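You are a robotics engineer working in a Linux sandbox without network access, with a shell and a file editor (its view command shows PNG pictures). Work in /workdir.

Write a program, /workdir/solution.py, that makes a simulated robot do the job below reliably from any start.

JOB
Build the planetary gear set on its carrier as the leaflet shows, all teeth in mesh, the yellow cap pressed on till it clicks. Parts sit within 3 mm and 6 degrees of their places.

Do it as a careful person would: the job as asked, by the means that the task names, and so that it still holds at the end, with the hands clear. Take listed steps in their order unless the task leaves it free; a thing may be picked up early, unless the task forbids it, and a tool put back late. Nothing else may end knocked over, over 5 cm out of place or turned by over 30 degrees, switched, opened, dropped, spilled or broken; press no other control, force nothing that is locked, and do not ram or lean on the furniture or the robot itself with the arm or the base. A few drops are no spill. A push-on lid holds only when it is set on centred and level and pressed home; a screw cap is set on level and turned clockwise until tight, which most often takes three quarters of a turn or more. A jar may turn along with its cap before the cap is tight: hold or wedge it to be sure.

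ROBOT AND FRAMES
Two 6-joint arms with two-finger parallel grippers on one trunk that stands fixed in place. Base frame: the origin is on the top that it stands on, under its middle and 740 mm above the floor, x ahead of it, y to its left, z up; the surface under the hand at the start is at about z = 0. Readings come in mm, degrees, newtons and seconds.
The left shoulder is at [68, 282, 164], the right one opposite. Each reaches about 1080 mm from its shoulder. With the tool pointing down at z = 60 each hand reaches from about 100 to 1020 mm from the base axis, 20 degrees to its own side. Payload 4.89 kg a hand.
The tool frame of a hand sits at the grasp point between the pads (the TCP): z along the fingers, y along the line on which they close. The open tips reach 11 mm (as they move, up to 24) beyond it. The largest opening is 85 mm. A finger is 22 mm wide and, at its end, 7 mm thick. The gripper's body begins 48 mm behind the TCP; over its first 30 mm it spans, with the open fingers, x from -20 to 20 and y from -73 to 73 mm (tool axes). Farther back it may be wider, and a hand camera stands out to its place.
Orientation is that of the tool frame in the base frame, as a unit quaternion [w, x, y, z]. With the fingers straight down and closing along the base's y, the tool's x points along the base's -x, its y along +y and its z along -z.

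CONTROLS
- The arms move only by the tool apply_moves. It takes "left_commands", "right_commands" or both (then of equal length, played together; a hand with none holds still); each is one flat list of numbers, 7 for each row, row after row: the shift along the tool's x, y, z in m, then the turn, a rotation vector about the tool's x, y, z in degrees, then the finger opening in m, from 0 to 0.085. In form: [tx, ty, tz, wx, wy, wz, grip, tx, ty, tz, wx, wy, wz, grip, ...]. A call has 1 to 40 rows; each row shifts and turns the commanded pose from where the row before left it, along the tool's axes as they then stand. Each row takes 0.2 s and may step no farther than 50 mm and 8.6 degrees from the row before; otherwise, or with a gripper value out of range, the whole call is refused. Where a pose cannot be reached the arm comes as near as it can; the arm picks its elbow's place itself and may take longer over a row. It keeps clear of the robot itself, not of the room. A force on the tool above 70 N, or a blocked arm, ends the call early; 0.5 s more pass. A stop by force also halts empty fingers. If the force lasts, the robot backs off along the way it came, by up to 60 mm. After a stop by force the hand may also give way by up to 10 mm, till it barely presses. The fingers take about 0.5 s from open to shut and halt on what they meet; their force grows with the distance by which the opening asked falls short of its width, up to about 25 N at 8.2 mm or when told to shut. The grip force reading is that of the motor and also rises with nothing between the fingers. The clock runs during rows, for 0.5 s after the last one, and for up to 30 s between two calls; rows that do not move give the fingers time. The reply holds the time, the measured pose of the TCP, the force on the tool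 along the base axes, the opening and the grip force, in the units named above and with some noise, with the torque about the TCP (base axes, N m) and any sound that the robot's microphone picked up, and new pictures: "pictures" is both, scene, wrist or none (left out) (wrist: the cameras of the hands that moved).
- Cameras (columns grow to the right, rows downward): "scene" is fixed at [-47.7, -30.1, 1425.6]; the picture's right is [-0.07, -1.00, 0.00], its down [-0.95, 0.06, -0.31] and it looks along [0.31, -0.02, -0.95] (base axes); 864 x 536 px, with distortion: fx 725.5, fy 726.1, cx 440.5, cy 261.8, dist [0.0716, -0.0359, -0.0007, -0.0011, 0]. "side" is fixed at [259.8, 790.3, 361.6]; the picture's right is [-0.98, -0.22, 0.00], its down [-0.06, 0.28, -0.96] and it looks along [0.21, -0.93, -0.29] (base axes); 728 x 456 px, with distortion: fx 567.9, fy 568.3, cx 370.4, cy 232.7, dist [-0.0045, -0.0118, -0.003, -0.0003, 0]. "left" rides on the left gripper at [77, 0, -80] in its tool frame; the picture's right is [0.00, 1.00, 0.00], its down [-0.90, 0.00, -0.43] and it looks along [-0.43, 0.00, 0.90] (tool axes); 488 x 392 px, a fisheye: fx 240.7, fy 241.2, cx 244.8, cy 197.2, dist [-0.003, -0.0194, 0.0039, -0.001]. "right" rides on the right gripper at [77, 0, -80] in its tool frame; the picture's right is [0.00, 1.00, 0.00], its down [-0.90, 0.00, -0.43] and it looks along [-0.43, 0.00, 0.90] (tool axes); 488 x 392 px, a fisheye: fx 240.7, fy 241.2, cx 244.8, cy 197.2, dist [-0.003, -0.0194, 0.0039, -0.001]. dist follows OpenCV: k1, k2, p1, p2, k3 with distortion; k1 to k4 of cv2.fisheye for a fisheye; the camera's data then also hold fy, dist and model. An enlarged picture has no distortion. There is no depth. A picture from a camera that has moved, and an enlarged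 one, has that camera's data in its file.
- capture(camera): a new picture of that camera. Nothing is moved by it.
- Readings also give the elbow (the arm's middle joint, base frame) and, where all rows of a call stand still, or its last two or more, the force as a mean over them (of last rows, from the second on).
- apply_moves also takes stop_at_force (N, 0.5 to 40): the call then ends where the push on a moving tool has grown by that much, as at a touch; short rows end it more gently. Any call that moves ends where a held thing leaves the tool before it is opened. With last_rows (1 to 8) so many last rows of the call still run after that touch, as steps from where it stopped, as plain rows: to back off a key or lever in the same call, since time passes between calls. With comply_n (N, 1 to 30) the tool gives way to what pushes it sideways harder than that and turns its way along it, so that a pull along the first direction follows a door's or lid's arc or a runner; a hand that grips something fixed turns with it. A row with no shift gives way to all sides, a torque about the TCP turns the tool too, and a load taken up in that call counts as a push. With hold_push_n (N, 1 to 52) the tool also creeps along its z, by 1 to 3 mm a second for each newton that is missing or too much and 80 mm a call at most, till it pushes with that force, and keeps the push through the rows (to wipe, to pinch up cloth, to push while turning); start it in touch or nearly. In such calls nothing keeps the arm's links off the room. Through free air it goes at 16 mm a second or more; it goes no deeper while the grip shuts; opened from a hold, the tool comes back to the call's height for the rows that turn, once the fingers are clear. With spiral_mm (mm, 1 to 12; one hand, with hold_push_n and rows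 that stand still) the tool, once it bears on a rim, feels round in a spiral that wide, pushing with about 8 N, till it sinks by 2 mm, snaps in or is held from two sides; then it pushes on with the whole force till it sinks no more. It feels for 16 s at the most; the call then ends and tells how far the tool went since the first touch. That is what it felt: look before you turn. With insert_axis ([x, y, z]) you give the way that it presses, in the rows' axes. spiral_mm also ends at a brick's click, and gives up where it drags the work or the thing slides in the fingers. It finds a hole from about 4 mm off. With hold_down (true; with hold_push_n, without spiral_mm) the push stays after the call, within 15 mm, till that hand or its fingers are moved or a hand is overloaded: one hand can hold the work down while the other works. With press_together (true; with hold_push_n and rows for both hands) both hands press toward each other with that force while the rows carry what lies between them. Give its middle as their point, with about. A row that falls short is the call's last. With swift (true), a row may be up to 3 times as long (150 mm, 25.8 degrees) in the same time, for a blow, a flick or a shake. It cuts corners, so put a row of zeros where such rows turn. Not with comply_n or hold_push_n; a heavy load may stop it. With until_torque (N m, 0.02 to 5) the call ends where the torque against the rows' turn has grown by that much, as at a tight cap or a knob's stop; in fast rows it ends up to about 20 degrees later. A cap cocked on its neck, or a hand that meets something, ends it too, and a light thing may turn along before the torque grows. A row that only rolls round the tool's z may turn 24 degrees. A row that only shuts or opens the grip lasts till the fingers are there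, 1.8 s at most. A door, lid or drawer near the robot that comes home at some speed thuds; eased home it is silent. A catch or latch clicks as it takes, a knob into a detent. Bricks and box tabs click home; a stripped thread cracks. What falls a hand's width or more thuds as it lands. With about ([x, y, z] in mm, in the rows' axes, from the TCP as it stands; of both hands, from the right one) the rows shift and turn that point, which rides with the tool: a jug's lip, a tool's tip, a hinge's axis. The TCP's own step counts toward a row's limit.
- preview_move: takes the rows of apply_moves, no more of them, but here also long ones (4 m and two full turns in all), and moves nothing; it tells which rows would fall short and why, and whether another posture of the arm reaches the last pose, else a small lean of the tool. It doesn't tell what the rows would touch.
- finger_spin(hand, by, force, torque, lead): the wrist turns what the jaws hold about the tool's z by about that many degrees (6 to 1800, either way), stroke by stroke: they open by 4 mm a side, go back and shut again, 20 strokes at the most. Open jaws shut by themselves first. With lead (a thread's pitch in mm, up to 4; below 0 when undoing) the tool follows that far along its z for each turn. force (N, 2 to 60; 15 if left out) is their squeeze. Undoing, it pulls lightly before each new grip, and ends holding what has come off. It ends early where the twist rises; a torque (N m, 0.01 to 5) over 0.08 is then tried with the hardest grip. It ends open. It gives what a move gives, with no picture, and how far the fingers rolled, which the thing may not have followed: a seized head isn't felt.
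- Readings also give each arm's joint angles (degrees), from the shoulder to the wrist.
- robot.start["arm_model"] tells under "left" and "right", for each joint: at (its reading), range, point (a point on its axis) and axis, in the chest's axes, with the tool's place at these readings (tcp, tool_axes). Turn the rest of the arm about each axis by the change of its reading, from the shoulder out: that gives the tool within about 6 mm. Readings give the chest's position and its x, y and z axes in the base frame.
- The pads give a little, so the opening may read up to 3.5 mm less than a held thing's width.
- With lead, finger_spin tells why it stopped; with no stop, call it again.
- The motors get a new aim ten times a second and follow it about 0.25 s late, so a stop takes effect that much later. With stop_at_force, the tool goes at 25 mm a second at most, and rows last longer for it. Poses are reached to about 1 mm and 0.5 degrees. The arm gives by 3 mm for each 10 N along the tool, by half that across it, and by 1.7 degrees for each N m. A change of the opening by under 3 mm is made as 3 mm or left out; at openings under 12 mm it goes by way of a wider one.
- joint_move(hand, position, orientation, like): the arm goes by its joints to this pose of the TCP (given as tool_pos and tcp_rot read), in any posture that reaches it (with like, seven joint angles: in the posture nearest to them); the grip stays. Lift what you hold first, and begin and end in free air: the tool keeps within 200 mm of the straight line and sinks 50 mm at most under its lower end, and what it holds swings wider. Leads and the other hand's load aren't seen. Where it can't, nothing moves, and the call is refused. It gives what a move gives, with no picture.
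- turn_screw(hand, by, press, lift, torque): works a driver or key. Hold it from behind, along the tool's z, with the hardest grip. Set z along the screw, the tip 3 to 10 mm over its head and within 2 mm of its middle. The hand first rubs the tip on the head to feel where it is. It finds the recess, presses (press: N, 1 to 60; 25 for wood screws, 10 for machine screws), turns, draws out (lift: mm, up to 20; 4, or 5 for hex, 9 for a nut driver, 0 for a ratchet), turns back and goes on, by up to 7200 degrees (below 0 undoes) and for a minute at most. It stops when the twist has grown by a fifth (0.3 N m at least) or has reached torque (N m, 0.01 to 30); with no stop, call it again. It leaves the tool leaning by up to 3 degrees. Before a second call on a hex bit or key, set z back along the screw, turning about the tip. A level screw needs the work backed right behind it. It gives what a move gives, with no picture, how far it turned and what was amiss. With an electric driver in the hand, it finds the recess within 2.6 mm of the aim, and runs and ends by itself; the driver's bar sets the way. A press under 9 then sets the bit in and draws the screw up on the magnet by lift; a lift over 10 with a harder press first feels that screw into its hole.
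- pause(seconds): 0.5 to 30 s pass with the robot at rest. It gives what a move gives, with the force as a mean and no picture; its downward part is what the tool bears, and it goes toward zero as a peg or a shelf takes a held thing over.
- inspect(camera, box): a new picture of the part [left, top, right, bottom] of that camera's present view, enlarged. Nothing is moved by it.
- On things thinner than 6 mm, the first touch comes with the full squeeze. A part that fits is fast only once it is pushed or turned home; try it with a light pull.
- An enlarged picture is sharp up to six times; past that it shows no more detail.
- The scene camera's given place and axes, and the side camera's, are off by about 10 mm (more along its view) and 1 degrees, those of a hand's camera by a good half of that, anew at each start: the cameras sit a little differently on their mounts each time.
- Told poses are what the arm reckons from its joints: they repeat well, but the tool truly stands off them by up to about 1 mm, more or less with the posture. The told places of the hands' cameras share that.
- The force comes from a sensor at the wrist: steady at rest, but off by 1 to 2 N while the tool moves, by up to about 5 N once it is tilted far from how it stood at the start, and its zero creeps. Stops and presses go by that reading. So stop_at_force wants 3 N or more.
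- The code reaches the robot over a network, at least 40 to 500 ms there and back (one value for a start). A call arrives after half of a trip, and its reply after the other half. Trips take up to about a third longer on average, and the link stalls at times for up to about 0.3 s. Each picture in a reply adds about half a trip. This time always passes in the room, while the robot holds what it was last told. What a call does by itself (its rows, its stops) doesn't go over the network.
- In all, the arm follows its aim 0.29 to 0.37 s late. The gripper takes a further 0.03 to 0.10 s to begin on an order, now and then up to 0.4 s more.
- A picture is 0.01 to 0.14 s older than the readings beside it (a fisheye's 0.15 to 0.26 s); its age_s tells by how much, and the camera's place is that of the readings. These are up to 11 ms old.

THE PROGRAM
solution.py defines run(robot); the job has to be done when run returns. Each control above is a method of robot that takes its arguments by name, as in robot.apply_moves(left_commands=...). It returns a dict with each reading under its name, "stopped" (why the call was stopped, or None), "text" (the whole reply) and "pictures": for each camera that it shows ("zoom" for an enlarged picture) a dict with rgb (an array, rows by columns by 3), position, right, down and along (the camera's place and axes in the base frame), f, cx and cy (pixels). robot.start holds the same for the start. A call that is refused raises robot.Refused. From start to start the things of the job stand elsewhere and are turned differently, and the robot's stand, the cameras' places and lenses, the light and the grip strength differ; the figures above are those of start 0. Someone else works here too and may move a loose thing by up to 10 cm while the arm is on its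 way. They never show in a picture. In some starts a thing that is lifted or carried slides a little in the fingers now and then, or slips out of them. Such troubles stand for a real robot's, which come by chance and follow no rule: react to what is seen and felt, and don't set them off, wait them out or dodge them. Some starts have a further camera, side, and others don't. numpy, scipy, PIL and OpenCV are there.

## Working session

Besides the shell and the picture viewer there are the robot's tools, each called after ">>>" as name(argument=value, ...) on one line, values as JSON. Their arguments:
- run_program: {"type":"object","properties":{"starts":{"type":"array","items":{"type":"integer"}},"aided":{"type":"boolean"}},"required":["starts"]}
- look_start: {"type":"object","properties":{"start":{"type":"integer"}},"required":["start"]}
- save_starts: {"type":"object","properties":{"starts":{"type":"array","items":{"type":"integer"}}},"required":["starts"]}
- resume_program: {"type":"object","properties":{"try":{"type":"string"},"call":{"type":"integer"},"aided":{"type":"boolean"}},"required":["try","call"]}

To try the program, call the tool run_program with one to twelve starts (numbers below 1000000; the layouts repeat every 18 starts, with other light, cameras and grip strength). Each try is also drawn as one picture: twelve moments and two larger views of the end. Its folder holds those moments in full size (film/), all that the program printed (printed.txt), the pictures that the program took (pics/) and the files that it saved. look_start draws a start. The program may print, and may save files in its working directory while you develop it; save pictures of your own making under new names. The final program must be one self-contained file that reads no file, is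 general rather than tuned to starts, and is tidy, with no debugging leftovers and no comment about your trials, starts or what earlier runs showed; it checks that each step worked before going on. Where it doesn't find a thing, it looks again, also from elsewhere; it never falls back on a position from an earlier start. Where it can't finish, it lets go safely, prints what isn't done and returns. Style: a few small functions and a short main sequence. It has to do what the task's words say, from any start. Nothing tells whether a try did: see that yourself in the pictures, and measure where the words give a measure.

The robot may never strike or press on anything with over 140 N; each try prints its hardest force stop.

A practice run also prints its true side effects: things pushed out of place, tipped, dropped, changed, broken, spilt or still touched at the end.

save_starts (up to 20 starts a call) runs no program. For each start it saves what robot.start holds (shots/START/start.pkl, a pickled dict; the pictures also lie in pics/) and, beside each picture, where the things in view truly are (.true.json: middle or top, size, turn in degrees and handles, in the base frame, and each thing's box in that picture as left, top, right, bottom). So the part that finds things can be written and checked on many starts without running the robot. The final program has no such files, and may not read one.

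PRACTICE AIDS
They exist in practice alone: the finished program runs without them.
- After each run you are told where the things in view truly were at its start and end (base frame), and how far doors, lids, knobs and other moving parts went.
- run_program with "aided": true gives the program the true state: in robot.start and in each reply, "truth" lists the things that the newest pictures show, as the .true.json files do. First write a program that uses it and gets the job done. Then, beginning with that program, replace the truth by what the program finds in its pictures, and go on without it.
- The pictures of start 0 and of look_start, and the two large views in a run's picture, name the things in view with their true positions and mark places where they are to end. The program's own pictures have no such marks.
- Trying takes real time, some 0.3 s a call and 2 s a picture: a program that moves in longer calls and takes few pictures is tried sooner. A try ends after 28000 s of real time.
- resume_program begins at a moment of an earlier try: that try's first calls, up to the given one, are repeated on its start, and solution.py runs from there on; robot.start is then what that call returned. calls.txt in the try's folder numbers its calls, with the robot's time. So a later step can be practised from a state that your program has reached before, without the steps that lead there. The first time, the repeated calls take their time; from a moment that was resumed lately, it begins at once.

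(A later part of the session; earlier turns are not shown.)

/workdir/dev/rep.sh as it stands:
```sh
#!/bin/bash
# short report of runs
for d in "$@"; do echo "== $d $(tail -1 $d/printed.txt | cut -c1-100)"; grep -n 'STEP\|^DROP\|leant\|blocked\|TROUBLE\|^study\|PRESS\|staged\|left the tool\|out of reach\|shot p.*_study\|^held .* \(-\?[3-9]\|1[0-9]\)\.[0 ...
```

>>> run_program(starts=[53,58,60,62,63,67,70], aided=true)

```text
start 53: the program ran to its end; ended at 1170 s after 594 calls; force stops 0; side effects: none; picture: runs/026_start53/film.png
truly, at the start (base frame, mm): planet pin middle [427.0, 246.0, 26.0], turned -90.0 degrees; flanged bush middle [506.0, 285.0, 12.0], turned -117.0 degrees; planet gear middle [124.0, -92.0, 11.0], turned -91.0 degrees; planet pin middle [427.0, 192.0, 26.0], turned -90.0 degrees; flanged bush middle [468.0, 20.0, 12.0], turned 129.0 degrees; planet gear middle [317.0, -248.0, 11.0], turned 27.0 degrees; planet pin middle [427.0, 138.0, 26.0], turned -90.0 degrees; flanged bush middle [484.0, 102.0, 12.0], turned 172.0 degrees; planet gear middle [191.0, -231.0, 11.0], turned -41.0 degrees; planet pin middle [427.0, 84.0, 26.0], turned -90.0 degrees; flanged bush middle [247.0, -51.0, 12.0], turned -141.0 degrees; planet gear middle [554.0, -198.0, 11.0], turned 89.0 degrees; ring gear middle [325.0, -481.0, 14.0], turned 163.0 degrees; sun gear middle [146.0, -29.0, 36.0], turned -8.0 degrees; carrier plate middle [465.0, -291.0, 13.0], turned -88.0 degrees; ball bearing middle [325.0, 162.0, 17.0], turned -95.0 degrees
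truly, at the end (base frame, mm): planet pin middle [385.0, -140.0, 46.0], turned -107.0 degrees; flanged bush middle [385.0, -140.0, 46.0], turned -163.0 degrees; planet gear middle [385.0, -140.0, 48.0], turned -122.0 degrees; planet pin middle [345.0, -100.0, 46.0], turned -120.0 degrees; flanged bush middle [425.0, -99.0, 46.0], turned 113.0 degrees; planet gear middle [385.0, -59.0, 48.0], turned 35.0 degrees; planet pin middle [385.0, -59.0, 46.0], turned -123.0 degrees; flanged bush middle [345.0, -99.0, 46.0], turned 158.0 degrees; planet gear middle [345.0, -100.0, 48.0], turned -55.0 degrees; planet pin middle [425.0, -100.0, 46.0], turned -115.0 degrees; flanged bush middle [385.0, -59.0, 46.0], turned -135.0 degrees; planet gear middle [425.0, -99.0, 48.0], turned 103.0 degrees; ring gear middle [385.0, -99.0, 39.0], turned -134.0 degrees; sun gear middle [385.0, -100.0, 60.0], turned -46.0 degrees; carrier plate middle [385.0, -99.0, 62.0], turned -90.0 degrees; ball bearing middle [385.0, -100.0, 70.0], turned -95.0 degrees
The gear set is built.

start 58: the program ran to its end; ended at 1170 s after 567 calls; force stops 0; side effects: none; picture: runs/026_start58/film.png
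truly, at the start (base frame, mm): planet pin middle [427.0, 346.0, 26.0], turned -90.0 degrees; flanged bush middle [300.0, 268.0, 24.0], turned 119.0 degrees; planet gear middle [253.0, -37.0, 11.0], turned -105.0 degrees; planet pin middle [427.0, 292.0, 26.0], turned -90.0 degrees; flanged bush middle [396.0, 137.0, 12.0], turned -99.0 degrees; planet gear middle [276.0, -155.0, 11.0], turned 134.0 degrees; planet pin middle [427.0, 238.0, 26.0], turned -90.0 degrees; flanged bush middle [250.0, 297.0, 12.0], turned 52.0 degrees; planet gear middle [147.0, 34.0, 11.0], turned -50.0 degrees; planet pin middle [427.0, 184.0, 26.0], turned -90.0 degrees; flanged bush middle [494.0, 49.0, 12.0], turned 143.0 degrees; planet gear middle [140.0, -216.0, 11.0], turned 162.0 degrees; ring gear middle [231.0, -369.0, 9.0], turned 104.0 degrees; sun gear middle [552.0, 297.0, 18.0], turned 108.0 degrees; carrier plate middle [470.0, -190.0, 13.0], turned -90.0 degrees; ball bearing middle [549.0, -14.0, 5.0], turned -86.0 degrees
truly, at the end (base frame, mm): planet pin middle [385.0, -40.0, 46.0], turned -136.0 degrees; flanged bush middle [345.0, 0.0, 46.0], turned 107.0 degrees; planet gear middle [425.0, 0.0, 48.0], turned -127.0 degrees; planet pin middle [345.0, 0.0, 46.0], turned -120.0 degrees; flanged bush middle [385.0, 41.0, 46.0], turned -112.0 degrees; planet gear middle [385.0, 41.0, 48.0], turned 143.0 degrees; planet pin middle [385.0, 40.0, 46.0], turned -120.0 degrees; flanged bush middle [385.0, -39.0, 46.0], turned 37.0 degrees; planet gear middle [345.0, 0.0, 48.0], turned -13.0 degrees; planet pin middle [425.0, 0.0, 46.0], turned -105.0 degrees; flanged bush middle [425.0, 0.0, 46.0], turned 128.0 degrees; planet gear middle [385.0, -39.0, 48.0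], turned 144.0 degrees; ring gear middle [385.0, 0.0, 39.0], turned 119.0 degrees; sun gear middle [385.0, 0.0, 60.0], turned -20.0 degrees; carrier plate middle [385.0, 1.0, 62.0], turned -90.0 degrees; ball bearing middle [385.0, 0.0, 70.0], turned -86.0 degrees
The gear set is built.

start 60: the program ran to its end; ended at 1122 s after 515 calls; force stops 0; side effects: none; picture: runs/026_start60/film.png
truly, at the start (base frame, mm): planet pin middle [427.0, 346.0, 26.0], turned -90.0 degrees; flanged bush middle [315.0, 119.0, 12.0], turned 63.0 degrees; planet gear middle [249.0, -236.0, 11.0], turned 29.0 degrees; planet pin middle [427.0, 292.0, 26.0], turned -90.0 degrees; flanged bush middle [500.0, 386.0, 12.0], turned -168.0 degrees; planet gear middle [255.0, -10.0, 11.0], turned 25.0 degrees; planet pin middle [427.0, 238.0, 26.0], turned -90.0 degrees; flanged bush middle [362.0, 436.0, 12.0], turned 149.0 degrees; planet gear middle [279.0, -139.0, 11.0], turned -21.0 degrees; planet pin middle [427.0, 184.0, 26.0], turned -90.0 degrees; flanged bush middle [556.0, 35.0, 12.0], turned -74.0 degrees; planet gear middle [554.0, -27.0, 11.0], turned 142.0 degrees; ring gear middle [387.0, -385.0, 11.0], turned -4.0 degrees; sun gear middle [209.0, 308.0, 36.0], turned 67.0 degrees; carrier plate middle [476.0, -190.0, 13.0], turned -99.0 degrees; ball bearing middle [583.0, 285.0, 5.0], turned 53.0 degrees
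truly, at the end (base frame, mm): planet pin middle [385.0, -40.0, 46.0], turned -136.0 degrees; flanged bush middle [385.0, 40.0, 46.0], turned 63.0 degrees; planet gear middle [385.0, -40.0, 48.0], turned 32.0 degrees; planet pin middle [345.0, 0.0, 46.0], turned -138.0 degrees; flanged bush middle [345.0, -1.0, 46.0], turned 132.0 degrees; planet gear middle [385.0, 40.0, 48.0], turned 10.0 degrees; planet pin middle [385.0, 40.0, 46.0], turned -120.0 degrees; flanged bush middle [385.0, -40.0, 46.0], turned 88.0 degrees; planet gear middle [345.0, -1.0, 48.0], turned -13.0 degrees; planet pin middle [425.0, 0.0, 46.0], turned -105.0 degrees; flanged bush middle [426.0, 0.0, 46.0], turned -89.0 degrees; planet gear middle [426.0, 0.0, 48.0], turned 145.0 degrees; ring gear middle [385.0, 0.0, 39.0], turned 0.0 degrees; sun gear middle [385.0, 0.0, 60.0], turned 24.0 degrees; carrier plate middle [385.0, -1.0, 62.0], turned -89.0 degrees; ball bearing middle [385.0, 0.0, 70.0], turned 22.0 degrees
The gear set is built.

start 62: the program ran to its end; ended at 1005 s after 557 calls; force stops 0; side effects: none; picture: runs/026_start62/film.png
truly, at the start (base frame, mm): planet pin middle [377.0, 346.0, 26.0], turned -90.0 degrees; flanged bush middle [412.0, 125.0, 12.0], turned 69.0 degrees; planet gear middle [292.0, 127.0, 11.0], turned 157.0 degrees; planet pin middle [377.0, 292.0, 26.0], turned -90.0 degrees; flanged bush middle [148.0, 254.0, 12.0], turned 84.0 degrees; planet gear middle [224.0, -318.0, 11.0], turned 115.0 degrees; planet pin middle [377.0, 238.0, 26.0], turned -90.0 degrees; flanged bush middle [132.0, -24.0, 12.0], turned 151.0 degrees; planet gear middle [109.0, 77.0, 11.0], turned 70.0 degrees; planet pin middle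 [377.0, 184.0, 26.0], turned -90.0 degrees; flanged bush middle [224.0, 340.0, 24.0], turned 13.0 degrees; planet gear middle [101.0, -131.0, 11.0], turned 102.0 degrees; ring gear middle [366.0, -457.0, 14.0], turned 141.0 degrees; sun gear middle [449.0, 420.0, 36.0], turned 107.0 degrees; carrier plate middle [423.0, -193.0, 13.0], turned -95.0 degrees; ball bearing middle [477.0, 73.0, 5.0], turned 21.0 degrees
truly, at the end (base frame, mm): planet pin middle [335.0, -40.0, 46.0], turned -138.0 degrees; flanged bush middle [375.0, 0.0, 46.0], turned 53.0 degrees; planet gear middle [375.0, 0.0, 48.0], turned 147.0 degrees; planet pin middle [295.0, 0.0, 46.0], turned -120.0 degrees; flanged bush middle [295.0, 0.0, 46.0], turned 84.0 degrees; planet gear middle [336.0, -41.0, 48.0], turned 147.0 degrees; planet pin middle [335.0, 40.0, 46.0], turned -121.0 degrees; flanged bush middle [335.0, 40.0, 46.0], turned 137.0 degrees; planet gear middle [335.0, 39.0, 48.0], turned 103.0 degrees; planet pin middle [375.0, 0.0, 46.0], turned -105.0 degrees; flanged bush middle [335.0, -40.0, 46.0], turned -16.0 degrees; planet gear middle [296.0, 0.0, 48.0], turned 80.0 degrees; ring gear middle [335.0, 0.0, 39.0], turned -172.0 degrees; sun gear middle [335.0, 0.0, 60.0], turned 44.0 degrees; carrier plate middle [335.0, -1.0, 62.0], turned -90.0 degrees; ball bearing middle [335.0, 0.0, 70.0], turned 21.0 degrees
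The gear set is built.

start 63: the program ran to its end; ended at 1147 s after 592 calls; force stops 0; side effects: none; picture: runs/026_start63/film.png
truly, at the start (base frame, mm): planet pin middle [427.0, 446.0, 26.0], turned -90.0 degrees; flanged bush middle [241.0, 297.0, 12.0], turned 146.0 degrees; planet gear middle [194.0, 204.0, 11.0], turned 126.0 degrees; planet pin middle [427.0, 392.0, 26.0], turned -90.0 degrees; flanged bush middle [247.0, 113.0, 12.0], turned 150.0 degrees; planet gear middle [104.0, -131.0, 11.0], turned -52.0 degrees; planet pin middle [427.0, 338.0, 26.0], turned -90.0 degrees; flanged bush middle [522.0, 342.0, 12.0], turned -45.0 degrees; planet gear middle [515.0, 274.0, 11.0], turned 55.0 degrees; planet pin middle [427.0, 284.0, 26.0], turned -90.0 degrees; flanged bush middle [521.0, 55.0, 12.0], turned -139.0 degrees; planet gear middle [356.0, -55.0, 11.0], turned 72.0 degrees; ring gear middle [420.0, -327.0, 11.0], turned 179.0 degrees; sun gear middle [326.0, 493.0, 36.0], turned -43.0 degrees; carrier plate middle [470.0, -90.0, 13.0], turned -90.0 degrees; ball bearing middle [348.0, 245.0, 13.0], turned -179.0 degrees
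truly, at the end (base frame, mm): planet pin middle [385.0, 60.0, 46.0], turned -147.0 degrees; flanged bush middle [345.0, 101.0, 46.0], turned 100.0 degrees; planet gear middle [345.0, 101.0, 48.0], turned 145.0 degrees; planet pin middle [345.0, 100.0, 46.0], turned -135.0 degrees; flanged bush middle [385.0, 140.0, 46.0], turned 165.0 degrees; planet gear middle [385.0, 60.0, 48.0], turned -80.0 degrees; planet pin middle [385.0, 140.0, 46.0], turned -123.0 degrees; flanged bush middle [385.0, 60.0, 46.0], turned -91.0 degrees; planet gear middle [385.0, 140.0, 48.0], turned 32.0 degrees; planet pin middle [425.0, 100.0, 46.0], turned -91.0 degrees; flanged bush middle [425.0, 100.0, 46.0], turned -140.0 degrees; planet gear middle [425.0, 100.0, 48.0], turned 77.0 degrees; ring gear middle [385.0, 101.0, 39.0], turned -121.0 degrees; sun gear middle [385.0, 100.0, 60.0], turned -111.0 degrees; carrier plate middle [384.0, 101.0, 62.0], turned 0.0 degrees; ball bearing middle [385.0, 100.0, 70.0], turned -120.0 degrees
The gear set is built.

start 67: the program ran to its end; ended at 932 s after 522 calls; force stops 0; side effects: none; picture: runs/026_start67/film.png
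truly, at the start (base frame, mm): planet pin middle [427.0, 346.0, 26.0], turned -90.0 degrees; flanged bush middle [250.0, 216.0, 12.0], turned -17.0 degrees; planet gear middle [258.0, -8.0, 11.0], turned 149.0 degrees; planet pin middle [427.0, 292.0, 26.0], turned -90.0 degrees; flanged bush middle [497.0, 128.0, 12.0], turned 49.0 degrees; planet gear middle [150.0, 55.0, 11.0], turned 120.0 degrees; planet pin middle [427.0, 238.0, 26.0], turned -90.0 degrees; flanged bush middle [493.0, 287.0, 12.0], turned 18.0 degrees; planet gear middle [517.0, -93.0, 11.0], turned -7.0 degrees; planet pin middle [427.0, 184.0, 26.0], turned -90.0 degrees; flanged bush middle [292.0, 96.0, 12.0], turned 46.0 degrees; planet gear middle [154.0, -106.0, 11.0], turned -121.0 degrees; ring gear middle [409.0, -434.0, 11.0], turned -54.0 degrees; sun gear middle [262.0, 439.0, 36.0], turned -28.0 degrees; carrier plate middle [470.0, -190.0, 13.0], turned -90.0 degrees; ball bearing middle [224.0, 94.0, 5.0], turned 32.0 degrees
truly, at the end (base frame, mm): planet pin middle [385.0, -40.0, 46.0], turned -134.0 degrees; flanged bush middle [345.0, 0.0, 46.0], turned -31.0 degrees; planet gear middle [385.0, 41.0, 48.0], turned 146.0 degrees; planet pin middle [345.0, 0.0, 46.0], turned -120.0 degrees; flanged bush middle [425.0, 0.0, 46.0], turned 34.0 degrees; planet gear middle [345.0, 0.0, 48.0], turned 145.0 degrees; planet pin middle [385.0, 40.0, 46.0], turned -104.0 degrees; flanged bush middle [385.0, -40.0, 46.0], turned -27.0 degrees; planet gear middle [425.0, 0.0, 48.0], turned -56.0 degrees; planet pin middle [425.0, 0.0, 46.0], turned -104.0 degrees; flanged bush middle [385.0, 40.0, 46.0], turned 47.0 degrees; planet gear middle [385.0, -40.0, 48.0], turned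 -124.0 degrees; ring gear middle [385.0, 1.0, 39.0], turned -15.0 degrees; sun gear middle [385.0, 0.0, 60.0], turned -68.0 degrees; carrier plate middle [385.0, 0.0, 62.0], turned -90.0 degrees; ball bearing middle [385.0, 0.0, 70.0], turned 48.0 degrees
The gear set is built.

start 70: the program ran to its end; ended at 1175 s after 608 calls; force stops 0; side effects: none; picture: runs/026_start70/film.png
truly, at the start (base frame, mm): planet pin middle [427.0, 346.0, 26.0], turned -90.0 degrees; flanged bush middle [213.0, 102.0, 12.0], turned 123.0 degrees; planet gear middle [528.0, -51.0, 11.0], turned -180.0 degrees; planet pin middle [427.0, 292.0, 26.0], turned -90.0 degrees; flanged bush middle [541.0, 179.0, 12.0], turned -28.0 degrees; planet gear middle [308.0, -129.0, 11.0], turned 130.0 degrees; planet pin middle [427.0, 238.0, 26.0], turned -90.0 degrees; flanged bush middle [538.0, 234.0, 12.0], turned -57.0 degrees; planet gear middle [520.0, 63.0, 11.0], turned -141.0 degrees; planet pin middle [427.0, 184.0, 26.0], turned -90.0 degrees; flanged bush middle [283.0, 54.0, 12.0], turned -90.0 degrees; planet gear middle [143.0, 31.0, 11.0], turned 20.0 degrees; ring gear middle [210.0, -307.0, 9.0], turned 105.0 degrees; sun gear middle [218.0, 41.0, 36.0], turned -153.0 degrees; carrier plate middle [470.0, -190.0, 13.0], turned -90.0 degrees; ball bearing middle [250.0, 264.0, 12.0], turned 20.0 degrees
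truly, at the end (base frame, mm): planet pin middle [385.0, -40.0, 46.0], turned -144.0 degrees; flanged bush middle [385.0, 39.0, 46.0], turned 138.0 degrees; planet gear middle [425.0, 0.0, 48.0], turned -171.0 degrees; planet pin middle [345.0, 0.0, 46.0], turned -125.0 degrees; flanged bush middle [345.0, -1.0, 46.0], turned -58.0 degrees; planet gear middle [345.0, -1.0, 48.0], turned 145.0 degrees; planet pin middle [385.0, 40.0, 46.0], turned -121.0 degrees; flanged bush middle [385.0, -41.0, 46.0], turned -83.0 degrees; planet gear middle [385.0, 39.0, 48.0], turned -147.0 degrees; planet pin middle [425.0, 0.0, 46.0], turned -104.0 degrees; flanged bush middle [425.0, 0.0, 46.0], turned -90.0 degrees; planet gear middle [385.0, -41.0, 48.0], turned 11.0 degrees; ring gear middle [385.0, -1.0, 39.0], turned 135.0 degrees; sun gear middle [385.0, 0.0, 60.0], turned -134.0 degrees; carrier plate middle [386.0, -1.0, 62.0], turned -90.0 degrees; ball bearing middle [385.0, 0.0, 70.0], turned -59.0 degrees
The gear set is built.
```

```bash
cd /workdir; cp -r src /tmp/src_026; N=14 dev/rep.sh runs/026_* | grep -v 'held 0.[4-9]'
```

```text
== runs/026_start53 The gear set is built.
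 s5 216:T the fingers did not get hold of the bush [247.2 -49.6 11.7]
 s5 251:study bush [311.1 21.9 11. ] 0.9 [315.1 21.3 0.2] tilt 0.5 yaw 0.0 p055 
 s8 350:T the ring gear is not where it was [ 325. -480.7 8.5 ]
 s8 384:study ring gear [ 325. -480.7 8.5 ] 0.7 [ 326.4 -480.6 5.3 ] tilt 4.6 yaw -2.2 p091 
 s12 543: r t866 [ 236.5 -112.2 127.8] open 0.0 15.2 SLIP row 6
 s12 544:T a hand was held up on its way [ 236.3 -111.8 88.8]
 s12 582:study planet gear [ 167.4 -121.6 11. ] 0.7 [172.5 -99.5 -0.4] tilt 1.0 yaw -6.6 p133 
 s17 738:PRESS 25 0.5 True
== runs/026_start58 The gear set is built.
 s 58:study sun gear [ 381.9 -389.3 12. ] 0.1 [ 412.2 -358.7 29.2] tilt 110.2 yaw -126.0 p009 [sun gear, [552, 297, 18], 109]
 s 64:study sun gear [527.0 306.0 12. ] 0.4 [518.1 294.4 28.5] tilt 108.9 yaw 17.0 p011 [sun gear, [552, 297, 18], 109]
 s13 485:PLAN sun gear [518.1 294.4 28.5] tilt 108.9 yaw 17.0 | left [572.3 299.6 31.0] tilt 20.9 yaw 5.5 staged
 s13 503:PLAN sun gear [513.2 126.1 29.7] tilt 109.0 yaw -50.0 | left [542.5 68.4 28.2] tilt 53.8 yaw -58.5 staged
 s13 507:T the sun gear is not where it was [530. 97.0 18.1]
 s13 543:study sun gear [510.6 105.7 11. ] 0.4 [511.6 127.4 29.9] tilt 109.1 yaw -47.9 p100 [sun gear, [529, 97, 18], 109]
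 s13 547:PLAN sun gear [511.6 127.4 29.9] tilt 109.1 yaw -47.9 | right [538.5 67.8 29.4] tilt 56.4 yaw -56.2 staged
 s17 681:PRESS 25 0.8 True
== runs/026_start60 The gear set is built.
 s8 298:T the fingers did not get hold of the ring gear [ 387.1 -385.5 10.9]
 s8 332:study ring gear [ 386.9 -385.6 8.5 ] 0.7 [ 387.5 -385.0 3.3] tilt 3.4 yaw -101.2 p069 
 s17 634:PRESS 25 0.3 True
== runs/026_start62 The gear set is built.
 s4 181:T the fingers did not get hold of the bush [412.3 123.6 12.4 ]
 s4 215:study bush [462.7 137.6 11. ] 0.9 [462.3 140.7 0.7] tilt 0.2 yaw 0.0 p049 
 s8 351:T the ring gear is not where it was [ 366.3 -457.1 20.9 ]
 s8 385:study ring gear [ 366.1 -459.4 8.5 ] 0.7 [ 366.6 -457.2 5.9] tilt 4.2 yaw -106.1 p091 
 s17 687:PRESS 25 1.3 True
== runs/026_start63 The gear set is built.
 s1 92: l t260 [427.7 338.2 73.1] open 0.0 21.9 SLIP row 3
 s1 93:T the pin slipped out of the fingers [427.4 338.3 25.8]
 s1 131:study pin [426.7 339.2 25.8] 0.8 [427.0 339.1 3.8] tilt 0.5 yaw 0.0 p034 [ball bearing, [348, 245, 13], 31]
 s8 350:T the fingers did not get hold of the ring gear [ 418.8 -327.3 10.6]
 s8 384:study ring gear [ 418.8 -326.4 8.5 ] 0.7 [ 418.8 -326.7 2.0] tilt 2.1 yaw -1.4 p091 [ball bearing, [348, 245, 13], 31]
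 s15 631:T the bearing is not where it was [347.7 245.1 5. ]
 s15 667:study bearing [347.7 245.1 5. ] 0.5 [348.5 248.0 7.5] tilt 31.5 yaw -81.7 p147 [ball bearing, [348, 245, 13], 31]
 s17 735:PRESS 25 0.5 True
== runs/026_start67 The gear set is built.
 s12 455:T the fingers did not get hold of the planet gear [ 153.5 -103.7 10.8]
 s12 489:study planet gear [ 207.3 -181.4 11. ] 0.8 [ 206.4 -186.2 -0.4] tilt 0.5 yaw -160.7 p091 
 s17 646:PRESS 25 1.6 True
== runs/026_start70 The gear set is built.
 s2 121: l t295 [400.9 195.3 101.7] open 0.0 28.3 SLIP row 5
 s2 122:T a hand was held up on its way [400.3 195.8 54.6]
 s2 160:study pin [422.8 269.2 11. ] 0.8 [421.7 270.3 12.1] tilt 2.4 yaw -0.0 p039 [ball bearing, [250, 264, 12], 25]
 s10 427: l t695 [519.8 62.6 60.9] open 0.0 27.5 SLIP row 3
 s10 428:T the planet gear slipped out of the fingers [519.9 62.4 21.3]
 s10 468:study planet gear [520.1 62.9 11. ] 0.8 [519.4 62.1 0.7] tilt 0.4 yaw -162.5 p102 [ball bearing, [250, 264, 12], 25]
 s15 656:T the bearing is not where it was [247.3 263.6 4.7]
 s15 692:study bearing [250.3 265.1 5. ] 0.7 [249.8 262.2 2.6] tilt 3.7 yaw 0.7 p150 [ball bearing, [250, 264, 12], 25]
 s15 713:T found no way to set the bearing down [385.3 -1.0 117.6 ]
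 s17 753:PRESS 25 0.2 True
```

```bash
cd /workdir && ls && wc -l src/* && cat src/g_task.py
```

```text
__pycache__
dev
mk.sh
mont.py
pics
runs
shots
solution.py
src
start0
tr.py
v
   66 src/a_geometry.py
  168 src/b_shapes.py
  334 src/c_vision.py
  180 src/d_arm.py
   74 src/e_plan.py
  307 src/f_cell.py
  380 src/g_task.py
 1509 total
# ---------------------------------------------------------------- handling one part

class Load:
    """A part in a hand: the width at which the fingers have it, and its pose in the tool's frame."""

    def __init__(self, arm, part, hold):
        self.arm, self.part, self.width, self.hold = arm, part, arm.opening, hold
        self.hanging, self.firm = tilt_of(part.pose) < 20, True

    @property
    def pose(self):
        return self.arm.pose @ self.hold

    @property
    def held(self):
        return self.arm.opening > self.width - 4

    def check(self):
        if not self.held:
            raise Trouble(f'the {self.part.shape.name} slipped out of the fingers')

    def move(self, *poses, **options):
        """Takes the part through these poses; tells whether it got there without being stopped."""
        arrived = self.arm.move(*[pose @ inv(self.hold) for pose in poses], **options)
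        self.check()
        return arrived

    def measure(self):
        """Looks at the part in the fingers, and takes note if it has slid or turned there."""
        shape, tool = self.part.shape, self.arm.pose
        view = self.arm.look(carry(self.pose, shape.middle), max(45, shape.size + 15))
        local = [View(view.rgb, inv(tool) @ view.pose, view.f, view.centre, [Gripper(np.eye(4), self.arm.opening)])]
        freedom = (0.4, 0.3, 2, 8 if shape is RING else 1, 3, 3)
        score, hold = fit(local, shape, self.hold, freedom, NARROW)
        if score < SURE or shape is RING:
            score, hold = best([(score + 0.06, hold), *self.slips(local, freedom)])
        moved, turned = carry(hold, shape.middle) - carry(self.hold, shape.middle), spin_of(hold @ inv(self.hold))
        log('held %.2f' % score, 'moved', moved, 'turned', turned); shot('held', view, [(shape, tool @ hold)])  #dev
        self.firm &= score > 0.17 and (score < 0.25 or norm(turned) < 15)
        if score > 0.25 and (shape is RING or norm(turned) > 4):
            self.hold = hold
        elif score > 0.25 and norm(moved) > 1:
            self.hold = shift(*moved) @ self.hold

    def slips(self, views, freedom):
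        """(score, hold) of the ways in which the part may have slid down, or swung about the pads."""
        shape, down = self.part.shape, -self.arm.pose[2, :3] * (1, 0, 1)
        pad = shift(*carry(self.hold, Y * shape.wall + Z * carry(inv(self.hold), Z * (tip_length(self.width) - 6))))
        if shape is RING:
            swings, cost = [turn(X, angle) for angle in range(-12, 13, 4)], 0.002
        else:
            swings, cost = [turn(Y, angle) for angle in range(-56, 57, 7)], 0.008 if self.hanging else 0.001
        for drop, swing in itertools.product(range(-3, 16, 3), swings):
            score, hold = fit(views, shape, shift(*drop * down) @ pad @ swing @ inv(pad) @ self.hold, freedom, WIDE)
            yield score - cost * min(20, norm(spin_of(hold @ inv(self.hold)))), hold

    def let_go(self):
        self.part.pose = self.pose
        self.arm.set_grip(self.width + 2 * GAP)
        self.arm.move(self.arm.aim @ shift(z=-15), step=8, still=0)
        self.arm.move(self.arm.aim @ shift(z=-50), still=2)

    def put_down(self):
        """Lowers the part, if it is still in the fingers, till it touches something, and lets go of it."""
        if self.held:
            self.arm.move(shift(z=-4 - carry(self.pose, self.part.shape.skin)[:, 2].min()) @ self.arm.aim, step=3, stop_at_force=4)
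        self.let_go()


def spun(pose, period):
    """The pose at all those turns about its axis that come to the same."""
    return np.array([pose @ turn(Z, angle) for angle in np.arange(0, 360, period or 15)])


def seat_of(cell, index):
    """The poses that the part of a step may take on the carrier; a gear's are those in which it meshes."""
    shape, place, _ = STEPS[index]
    seat, phases = cell.carrier.pose @ place, []
    if shape is RING:  # It is let go just over its seat, since the inner finger would meet the carrier.
        seat = shift(z=4.5) @ seat
    for other in cell.fitted.values():
        if shape is PLANET and other.shape is RING:
            way = bearing_of(seat[:2, 3] - cell.carrier.pose[:2, 3])
            phases.append(way + 3 * (bearing_of(other.pose[:3, 0]) + RING.period / 2 - way))
        elif shape is SUN and other.shape is PLANET:
            way = bearing_of(other.pose[:2, 3] - seat[:2, 3])
            phases.append(2 * way - bearing_of(other.pose[:3, 0]) - PLANET.period / 2)
    if phases:
        log('phases', wrap(np.array(phases), 22.5))  #dev
        seat = shift(*seat[:3, 3]) @ turn(Z, np.degrees(np.angle(np.exp(16j * np.radians(phases)).mean())) / 16)
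    return spun(seat, shape.period)


def first_grasp(cell, arms, part, targets):
    """The best grasp that its arm can reach, or None."""
    refused = []
    for arm, width, tool, pose in grasps(arms, part, targets, cell.obstacles(part)):
        if len(refused) > 25:
            break
        if not any(other is arm and norm(spin_of(inv(tool) @ turned)) < 5 for other, turned in refused):
            if cell.can_work(arm, tool):
                part.pose = pose
                return arm, width, tool
            refused.append((arm, tool))


def is_unwieldy(part):
    """Whether this is the sun gear on its side: set upright in the air, it would swing round in the fingers."""
    return part.shape is SUN and tilt_of(part.pose) > 60


def tipped(part, share):
    """The pose of a part that is tipped up on the bench, from as it lies (0) to upright (1)."""
    pose = nudge(part.pose, np.r_[0, 0, 0, share * spin_of(upright(part.pose) @ inv(part.pose))])
    return shift(z=-carry(pose, part.shape.skin)[:, 2].min()) @ pose


def parkings(cell, part):
    """Sets of poses on the bare bench for a part: upright, on its side and handy to be set upright, or else turned as it is."""
    def resting(posture, step):
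        rest = shift(*-carry(posture, shape.middle)[:2], -carry(posture, shape.skin)[:, 2].min()) @ posture
        return np.array([shift(*spot) @ turn(Z, yaw) @ rest for yaw in range(0, 360, step)])

    def erect(thing):
        return tipped(thing, 1)[None] if is_unwieldy(thing) else resting(np.eye(4), 15)

    spot, shape = cell.free_spot(part.middle), part.shape
    if not is_unwieldy(part) or part.skin[:, 2].min() < 3 and all(norm(part.middle[:2] - arm.base) > 280 for arm in cell.arms):
        yield erect(part)
    lying = [Thing(shape, pose) for pose in resting(turn(Y, shape.side), 30)] if shape.side else []
    if handy := [thing for thing in lying if next(grasps(cell.arms, thing, erect(thing), cell.obstacles(part)), None)]:
        yield np.vstack([spun(thing.pose, 10) for thing in handy])
    yield resting(part.pose, 15)


def plan(cell, part, index):
    """How to take a part, and the poses on the bench to put it to first if it can't go straight to its seat."""
    for targets in itertools.chain([] if is_unwieldy(part) else [None], parkings(cell, part)):
        if grasp := first_grasp(cell, cell.arms, part, seat_of(cell, index) if targets is None else targets):
            return grasp, targets
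    cell.decoys.append(part.middle)
    raise Trouble(f'found no way to take the {part.shape.name}')


def approach(cell, part, index):
    """Brings a hand before a part and measures that on the way; gives the grasp, and the poses to park it in, if any."""
    shape, radius = part.shape, max(48, part.shape.size + 20)
    (arm, width, tool), targets = plan(cell, part, index)
    log('PLAN', shape.name, desc(part.pose), '|', arm.side, desc(tool @ DOWN), 'staged' * (targets is not None))  #dev
    views, arm.grip, cell.carrier.pose = [], 85.0, arm.carrier
    for far in (True, False):
        poses = [arm.viewpoint(pose, part.middle, 165 + 1.2 * shape.size, 15) for pose in (tool, arm.facing(part.middle, 0))]
        poses.insert(1, tool @ shift(z=-130))
        cell.go(arm, next((pose for pose in poses if far and cell.has_room(arm, pose)), tool @ shift(z=-65)))
        views.insert(0, cell.look(arm, part.middle, radius, part))
        score, pose = refind(views, shape, part.pose, 15, FREE if len(views) > 1 or shape is RING else FLAT)
        log('seen %.2f' % score, desc(pose)); shot(shape.name, views[0], [(shape, pose)])  #dev
        if score < part.least:
            cell.decoys.append(part.middle)
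            raise Trouble(f'the {shape.name} is not where it was')
        part.pose = upright(pose) if tilt_of(pose) < 1.5 else pose
        part.pose = shift(z=max(0, -0.5 - part.skin[:, 2].min())) @ part.pose
        grasp = first_grasp(cell, [arm], part, seat_of(cell, index) if targets is None else targets)
        if not grasp:
            raise Trouble(f'the {arm.side} hand cannot take the {shape.name} after all')
        _, width, tool = grasp
    return grasp, targets


def take(cell, part, arm, width, tool):
    """Closes the fingers on a part."""
    arm.grip = min(85.0, width + 2 * GAP)
    if norm(spin_of(inv(tool) @ arm.aim)) > 4:
        cell.go(arm, tool @ shift(z=-65))
    clear = carry(inv(tool), part.skin)[:, 2].min() - tip_length(width) - 12
    arm.move(tool @ shift(z=max(clear, -60)), still=3)
    arm.settle()
    if not arm.move(tool, step=5, stop_at_force=6) and carry(inv(tool), arm.pose[:3, 3])[2] < -2:
        tips = grid((-9, -1, 0), 18 * X, 2 * Y, 4) * (1, arm.grip / 2 + 4, 0) + tip_length(width) * Z
        cell.bumps.append(carry(arm.pose, tips))
    else:
        hold = inv(arm.pose) @ part.pose
        arm.set_grip(0)
        if -4 < arm.opening - width < 3:
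            offset = carry(hold, part.shape.middle)[1] + part.shape.wall
            return Load(arm, part, shift(y=-offset) @ hold)
        arm.set_grip(width + 2 * GAP)
    arm.move(arm.aim @ shift(z=-65), step=15)
    cell.decoys.append(part.middle)
    raise Trouble(f'the fingers did not get hold of the {part.shape.name}')


def bring(cell, load, targets, above):
    """Carries a part to this high over the best of its targets and measures it in the fingers; gives that target, if any."""
    arm, part = load.arm, load.part
    for _ in range(3):
        options = releases(arm, load.hold, load.width, targets, cell.obstacles(part))
        tool = next((tool for _, tool in itertools.islice(options, 12) if cell.can_work(arm, tool)), None)
        if tool is None:
            return None
        target, before = tool @ load.hold, load.hold
        cell.go(arm, shift(z=above) @ tool, part, load.hold)
        load.check()
        load.measure()
        if norm(spin_of(inv(before) @ load.hold)) < 8:
            break
    return target


def work_in(load, seat):
    """Lowers a part into its seat by feel, easing it to and fro where it catches; gives how high it still is."""
    def height():
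        return load.pose[2, 3] - seat[2, 3]

    for radius, twist in ((0, 0), (0.7, 5), (1.4, 9), (2.2, 12)):
        if radius:
            centre = shift(z=height()) @ seat
            angles = np.linspace(0, 4 * np.pi, 25)[1:]
            ring = [shift(radius * np.cos(a), radius * np.sin(a)) @ centre @ turn(Z, twist * np.sin(1.5 * a)) for a in angles]
            load.move(*ring, centre, still=0, hold_push_n=5, insert_axis=list(-load.arm.pose[2, :3]))
            load.arm.aim = load.arm.pose
        if height() > 1.5:
            load.move(shift(z=-2) @ seat, step=3, stop_at_force=7)
        if height() > 1.5:
            load.measure()
        log('  height %.1f' % height(), (inv(seat) @ load.pose)[:2, 3])  #dev
        if height() < 1.5 or not load.firm:
            break
    return height()


def insert(cell, load, index):
    """Takes a held part to its seat on the carrier and lowers it there; tells whether it went in."""
    entry = STEPS[index][2]
    for _ in range(3):
        seat = bring(cell, load, seat_of(cell, index), entry + 20)
        if seat is None or not load.firm:
            break
        tops = [carry(t.pose, Z * t.shape.height) - seat[:3, 3] for t in cell.fitted.values() if t.shape in (PIN, SUN)]
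        aside = next((np.clip(top[:2], -2, 2) for top in tops if norm(top[:2]) < 5), (0, 0))
        load.move(*[shift(*aside, z) @ seat for z in (entry + 6, entry - 5)], step=5, still=0, stop_at_force=7)
        if work_in(load, seat) < entry - 4 and load.firm:
            return True
        load.move(shift(z=seat[2, 3] + entry + 20 - load.pose[2, 3]) @ load.pose, step=8)
        if not load.firm:
            break
    return False


def park(cell, load, planned=None):
    """Puts a held part down on the bench, if it can in one of the planned poses."""
    choices = itertools.chain([planned] * (planned is not None), parkings(cell, load.part))
    target = next((target for targets in choices if (target := bring(cell, load, targets, 25)) is not None), None)
    if target is None:
        raise Trouble(f'found no way to set the {load.part.shape.name} down')
    load.put_down()
    load.part.pose, load.part.least = target, SURE


def inspect_seat(cell, arm, index):
    """Looks from two sides for the part of a step on the axis of its seat; gives its pose there, or None, and a picture of it all."""
    shape, place, entry = STEPS[index]
    seat, middle = Thing(shape, cell.carrier.pose @ place), carry(cell.carrier.pose, 50 * Z)
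    screens, views, arm.grip = cell.built, [], 85.0
    heading = np.clip(arm.heading(arm.aim), -60, 60)
    for centre, radius, swing in ((seat.middle, max(50, shape.size + 15), 0), (middle, 78, -np.copysign(75, heading))):
        cell.go(arm, arm.viewpoint(arm.facing(centre, heading + swing), np.r_[centre[:2], 60], 190, 70))
        views.append(arm.look(centre, radius, screens))
    score, pose = refind(views, shape, seat.pose, 4, FREE)
    if score < SURE:
        score, pose = best(refind(views, shape, shift(z=z) @ seat.pose, 5, FREE) for z in np.arange(0, entry + 4, 3))
    log('SEAT', shape.name, '%.2f' % score, desc(inv(seat.pose) @ pose)); [shot('seat', v, [(shape, pose)]) for v in views]  #dev
    for thing in cell.fitted.values():
        if thing.shape in (PIN, RING, PLANET) and shape in (PIN, BUSH, RING, PLANET):
            views[1].screens = [t for t in screens if t is not thing] + [Thing(shape, pose)]
            s, p = refind(views[1:], thing.shape, thing.pose, 3, (2, 2, 0.2, 0.3, 0.3, 10))
            log('     also', thing.shape.name, '%.2f' % s, desc(inv(arm.carrier) @ p))  #dev
            thing.pose = p if s > 0.4 else thing.pose
    return pose if score > 0.4 else None, views[1]


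def offset(cell, index, pose):
    """How far a part is from its seat: aside, above, and tilted."""
    error = inv(cell.carrier.pose @ STEPS[index][1]) @ pose
    return norm(error[:2, 3]), error[2, 3], tilt_of(error)


def check_in(cell, part):
    """Counts a part as fitted if it is in a seat for its kind."""
    for index, (shape, _, _) in enumerate(STEPS):
        aside, above, tilt = offset(cell, index, part.pose)
        if shape is part.shape and index not in cell.fitted and aside < 3.5 and above < (9 if shape is CAP else 2.5) and tilt < 5:
            cell.loose.remove(part)
            cell.fitted[index] = part


def attempt(cell, part, index):
    """One try at a step: takes a part and puts it into its seat, or onto the bench to be taken anew."""
    (arm, width, tool), targets = approach(cell, part, index)
    aside, above, tilt = offset(cell, index, part.pose)
    load = take(cell, part, arm, width, tool)
    maybe_drop(load)  #dev
    try:
        if aside < 3 and tilt < 6 and above < STEPS[index][2] - 4:
            work_in(load, shift(z=-above) @ upright(load.pose))
            load.let_go()
        else:
            if is_unwieldy(part) and tilt_of(targets[0]) < 1:
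                load.move(*[tipped(part, share) for share in np.linspace(0, 1, 25)[1:]])
            load.move(shift(z=20) @ load.pose, step=8, still=0)
            if targets is not None:
                return park(cell, load, targets)
            load.let_go() if insert(cell, load, index) else park(cell, load)
    except Trouble as trouble:
        log('TROUBLE', trouble, load.pose[:3, 3])  #dev
        load.put_down()
    pose, view = inspect_seat(cell, arm, index) if offset(cell, index, part.pose)[0] < 25 else (None, None)
    if pose is None:
        raise Trouble(f'the {part.shape.name} is not in its place')
    part.pose, part.least = pose, LIKELY
    check_in(cell, part)
    if index in cell.fitted:
        cell.records[CARRIER] = view


def install(cell, index):
    """Tries till the part of a step is seen to sit in its place; after a setback, it looks for the part anew."""
    shape, cell.bumps = STEPS[index][0], []
    for _ in range(10):
        if index in cell.fitted:
            return
        parts = [thing for thing in cell.loose if thing.shape is shape]
        part = min(parts, key=lambda part: offset(cell, index, part.pose)[0] / cell.trust(part.middle) ** 4)
        try:
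            attempt(cell, part, index)
        except Trouble as trouble:
            log('TROUBLE', trouble, part.middle)  #dev
            cell.loose.remove(part)
            recover(cell, part)
            cell.loose.append(part)
            check_in(cell, part)
    if index not in cell.fitted:
        raise Trouble(f'could not fit the {shape.name}')


def press_cap(cell):
    """Presses on the cap with the shut fingers, till it has clicked and is down."""
    top = carry(cell.fitted[len(STEPS) - 1].pose, CAP.height * Z)
    arm = min(cell.arms, key=lambda arm: norm(arm.pose[:3, 3] - top))
    home = arm.facing(np.r_[top[:2], (arm.carrier @ STEPS[-1][1])[2, 3] + CAP.height + tip_length(0)], 0)
    arm.grip = 0.0
    cell.go(arm, shift(z=25) @ home)
    for force in (25, 40):
        arm.move(shift(z=-15) @ home, step=3, stop_at_force=force)
        above, clicked = arm.pose[2, 3] - home[2, 3], any(hand.clicked for hand in cell.arms)
        log('PRESS', force, '%.1f' % above, clicked)  #dev
        arm.move(shift(z=25) @ home)
        if clicked and abs(above) < 2.5:
            return
    raise Trouble('the cap is not down' if abs(above) > 2.5 else 'the cap is down, but no click was heard')


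def run(robot):
    robot = resumed(robot)  #dev
    cell = Cell(robot)
    try:
        first = restore(cell)  #dev
        if first is None:  #dev
            survey(cell)
        for index in range(first or 0, len(STEPS)):
            dump(cell, index)  #dev
            install(cell, index)
        dump(cell, len(STEPS))  #dev
        press_cap(cell)
        print('The gear set is built.')
    except (Trouble, robot.Refused) as trouble:
        left = [shape.name for index, (shape, _, _) in enumerate(STEPS) if index not in cell.fitted]
        print(f'Not done: {trouble}. Still to be fitted: {", ".join(left) or "nothing, but the cap has to be pressed on"}.')
    if not cell.withdraw():
        print('A hand could not be taken clear.')
```

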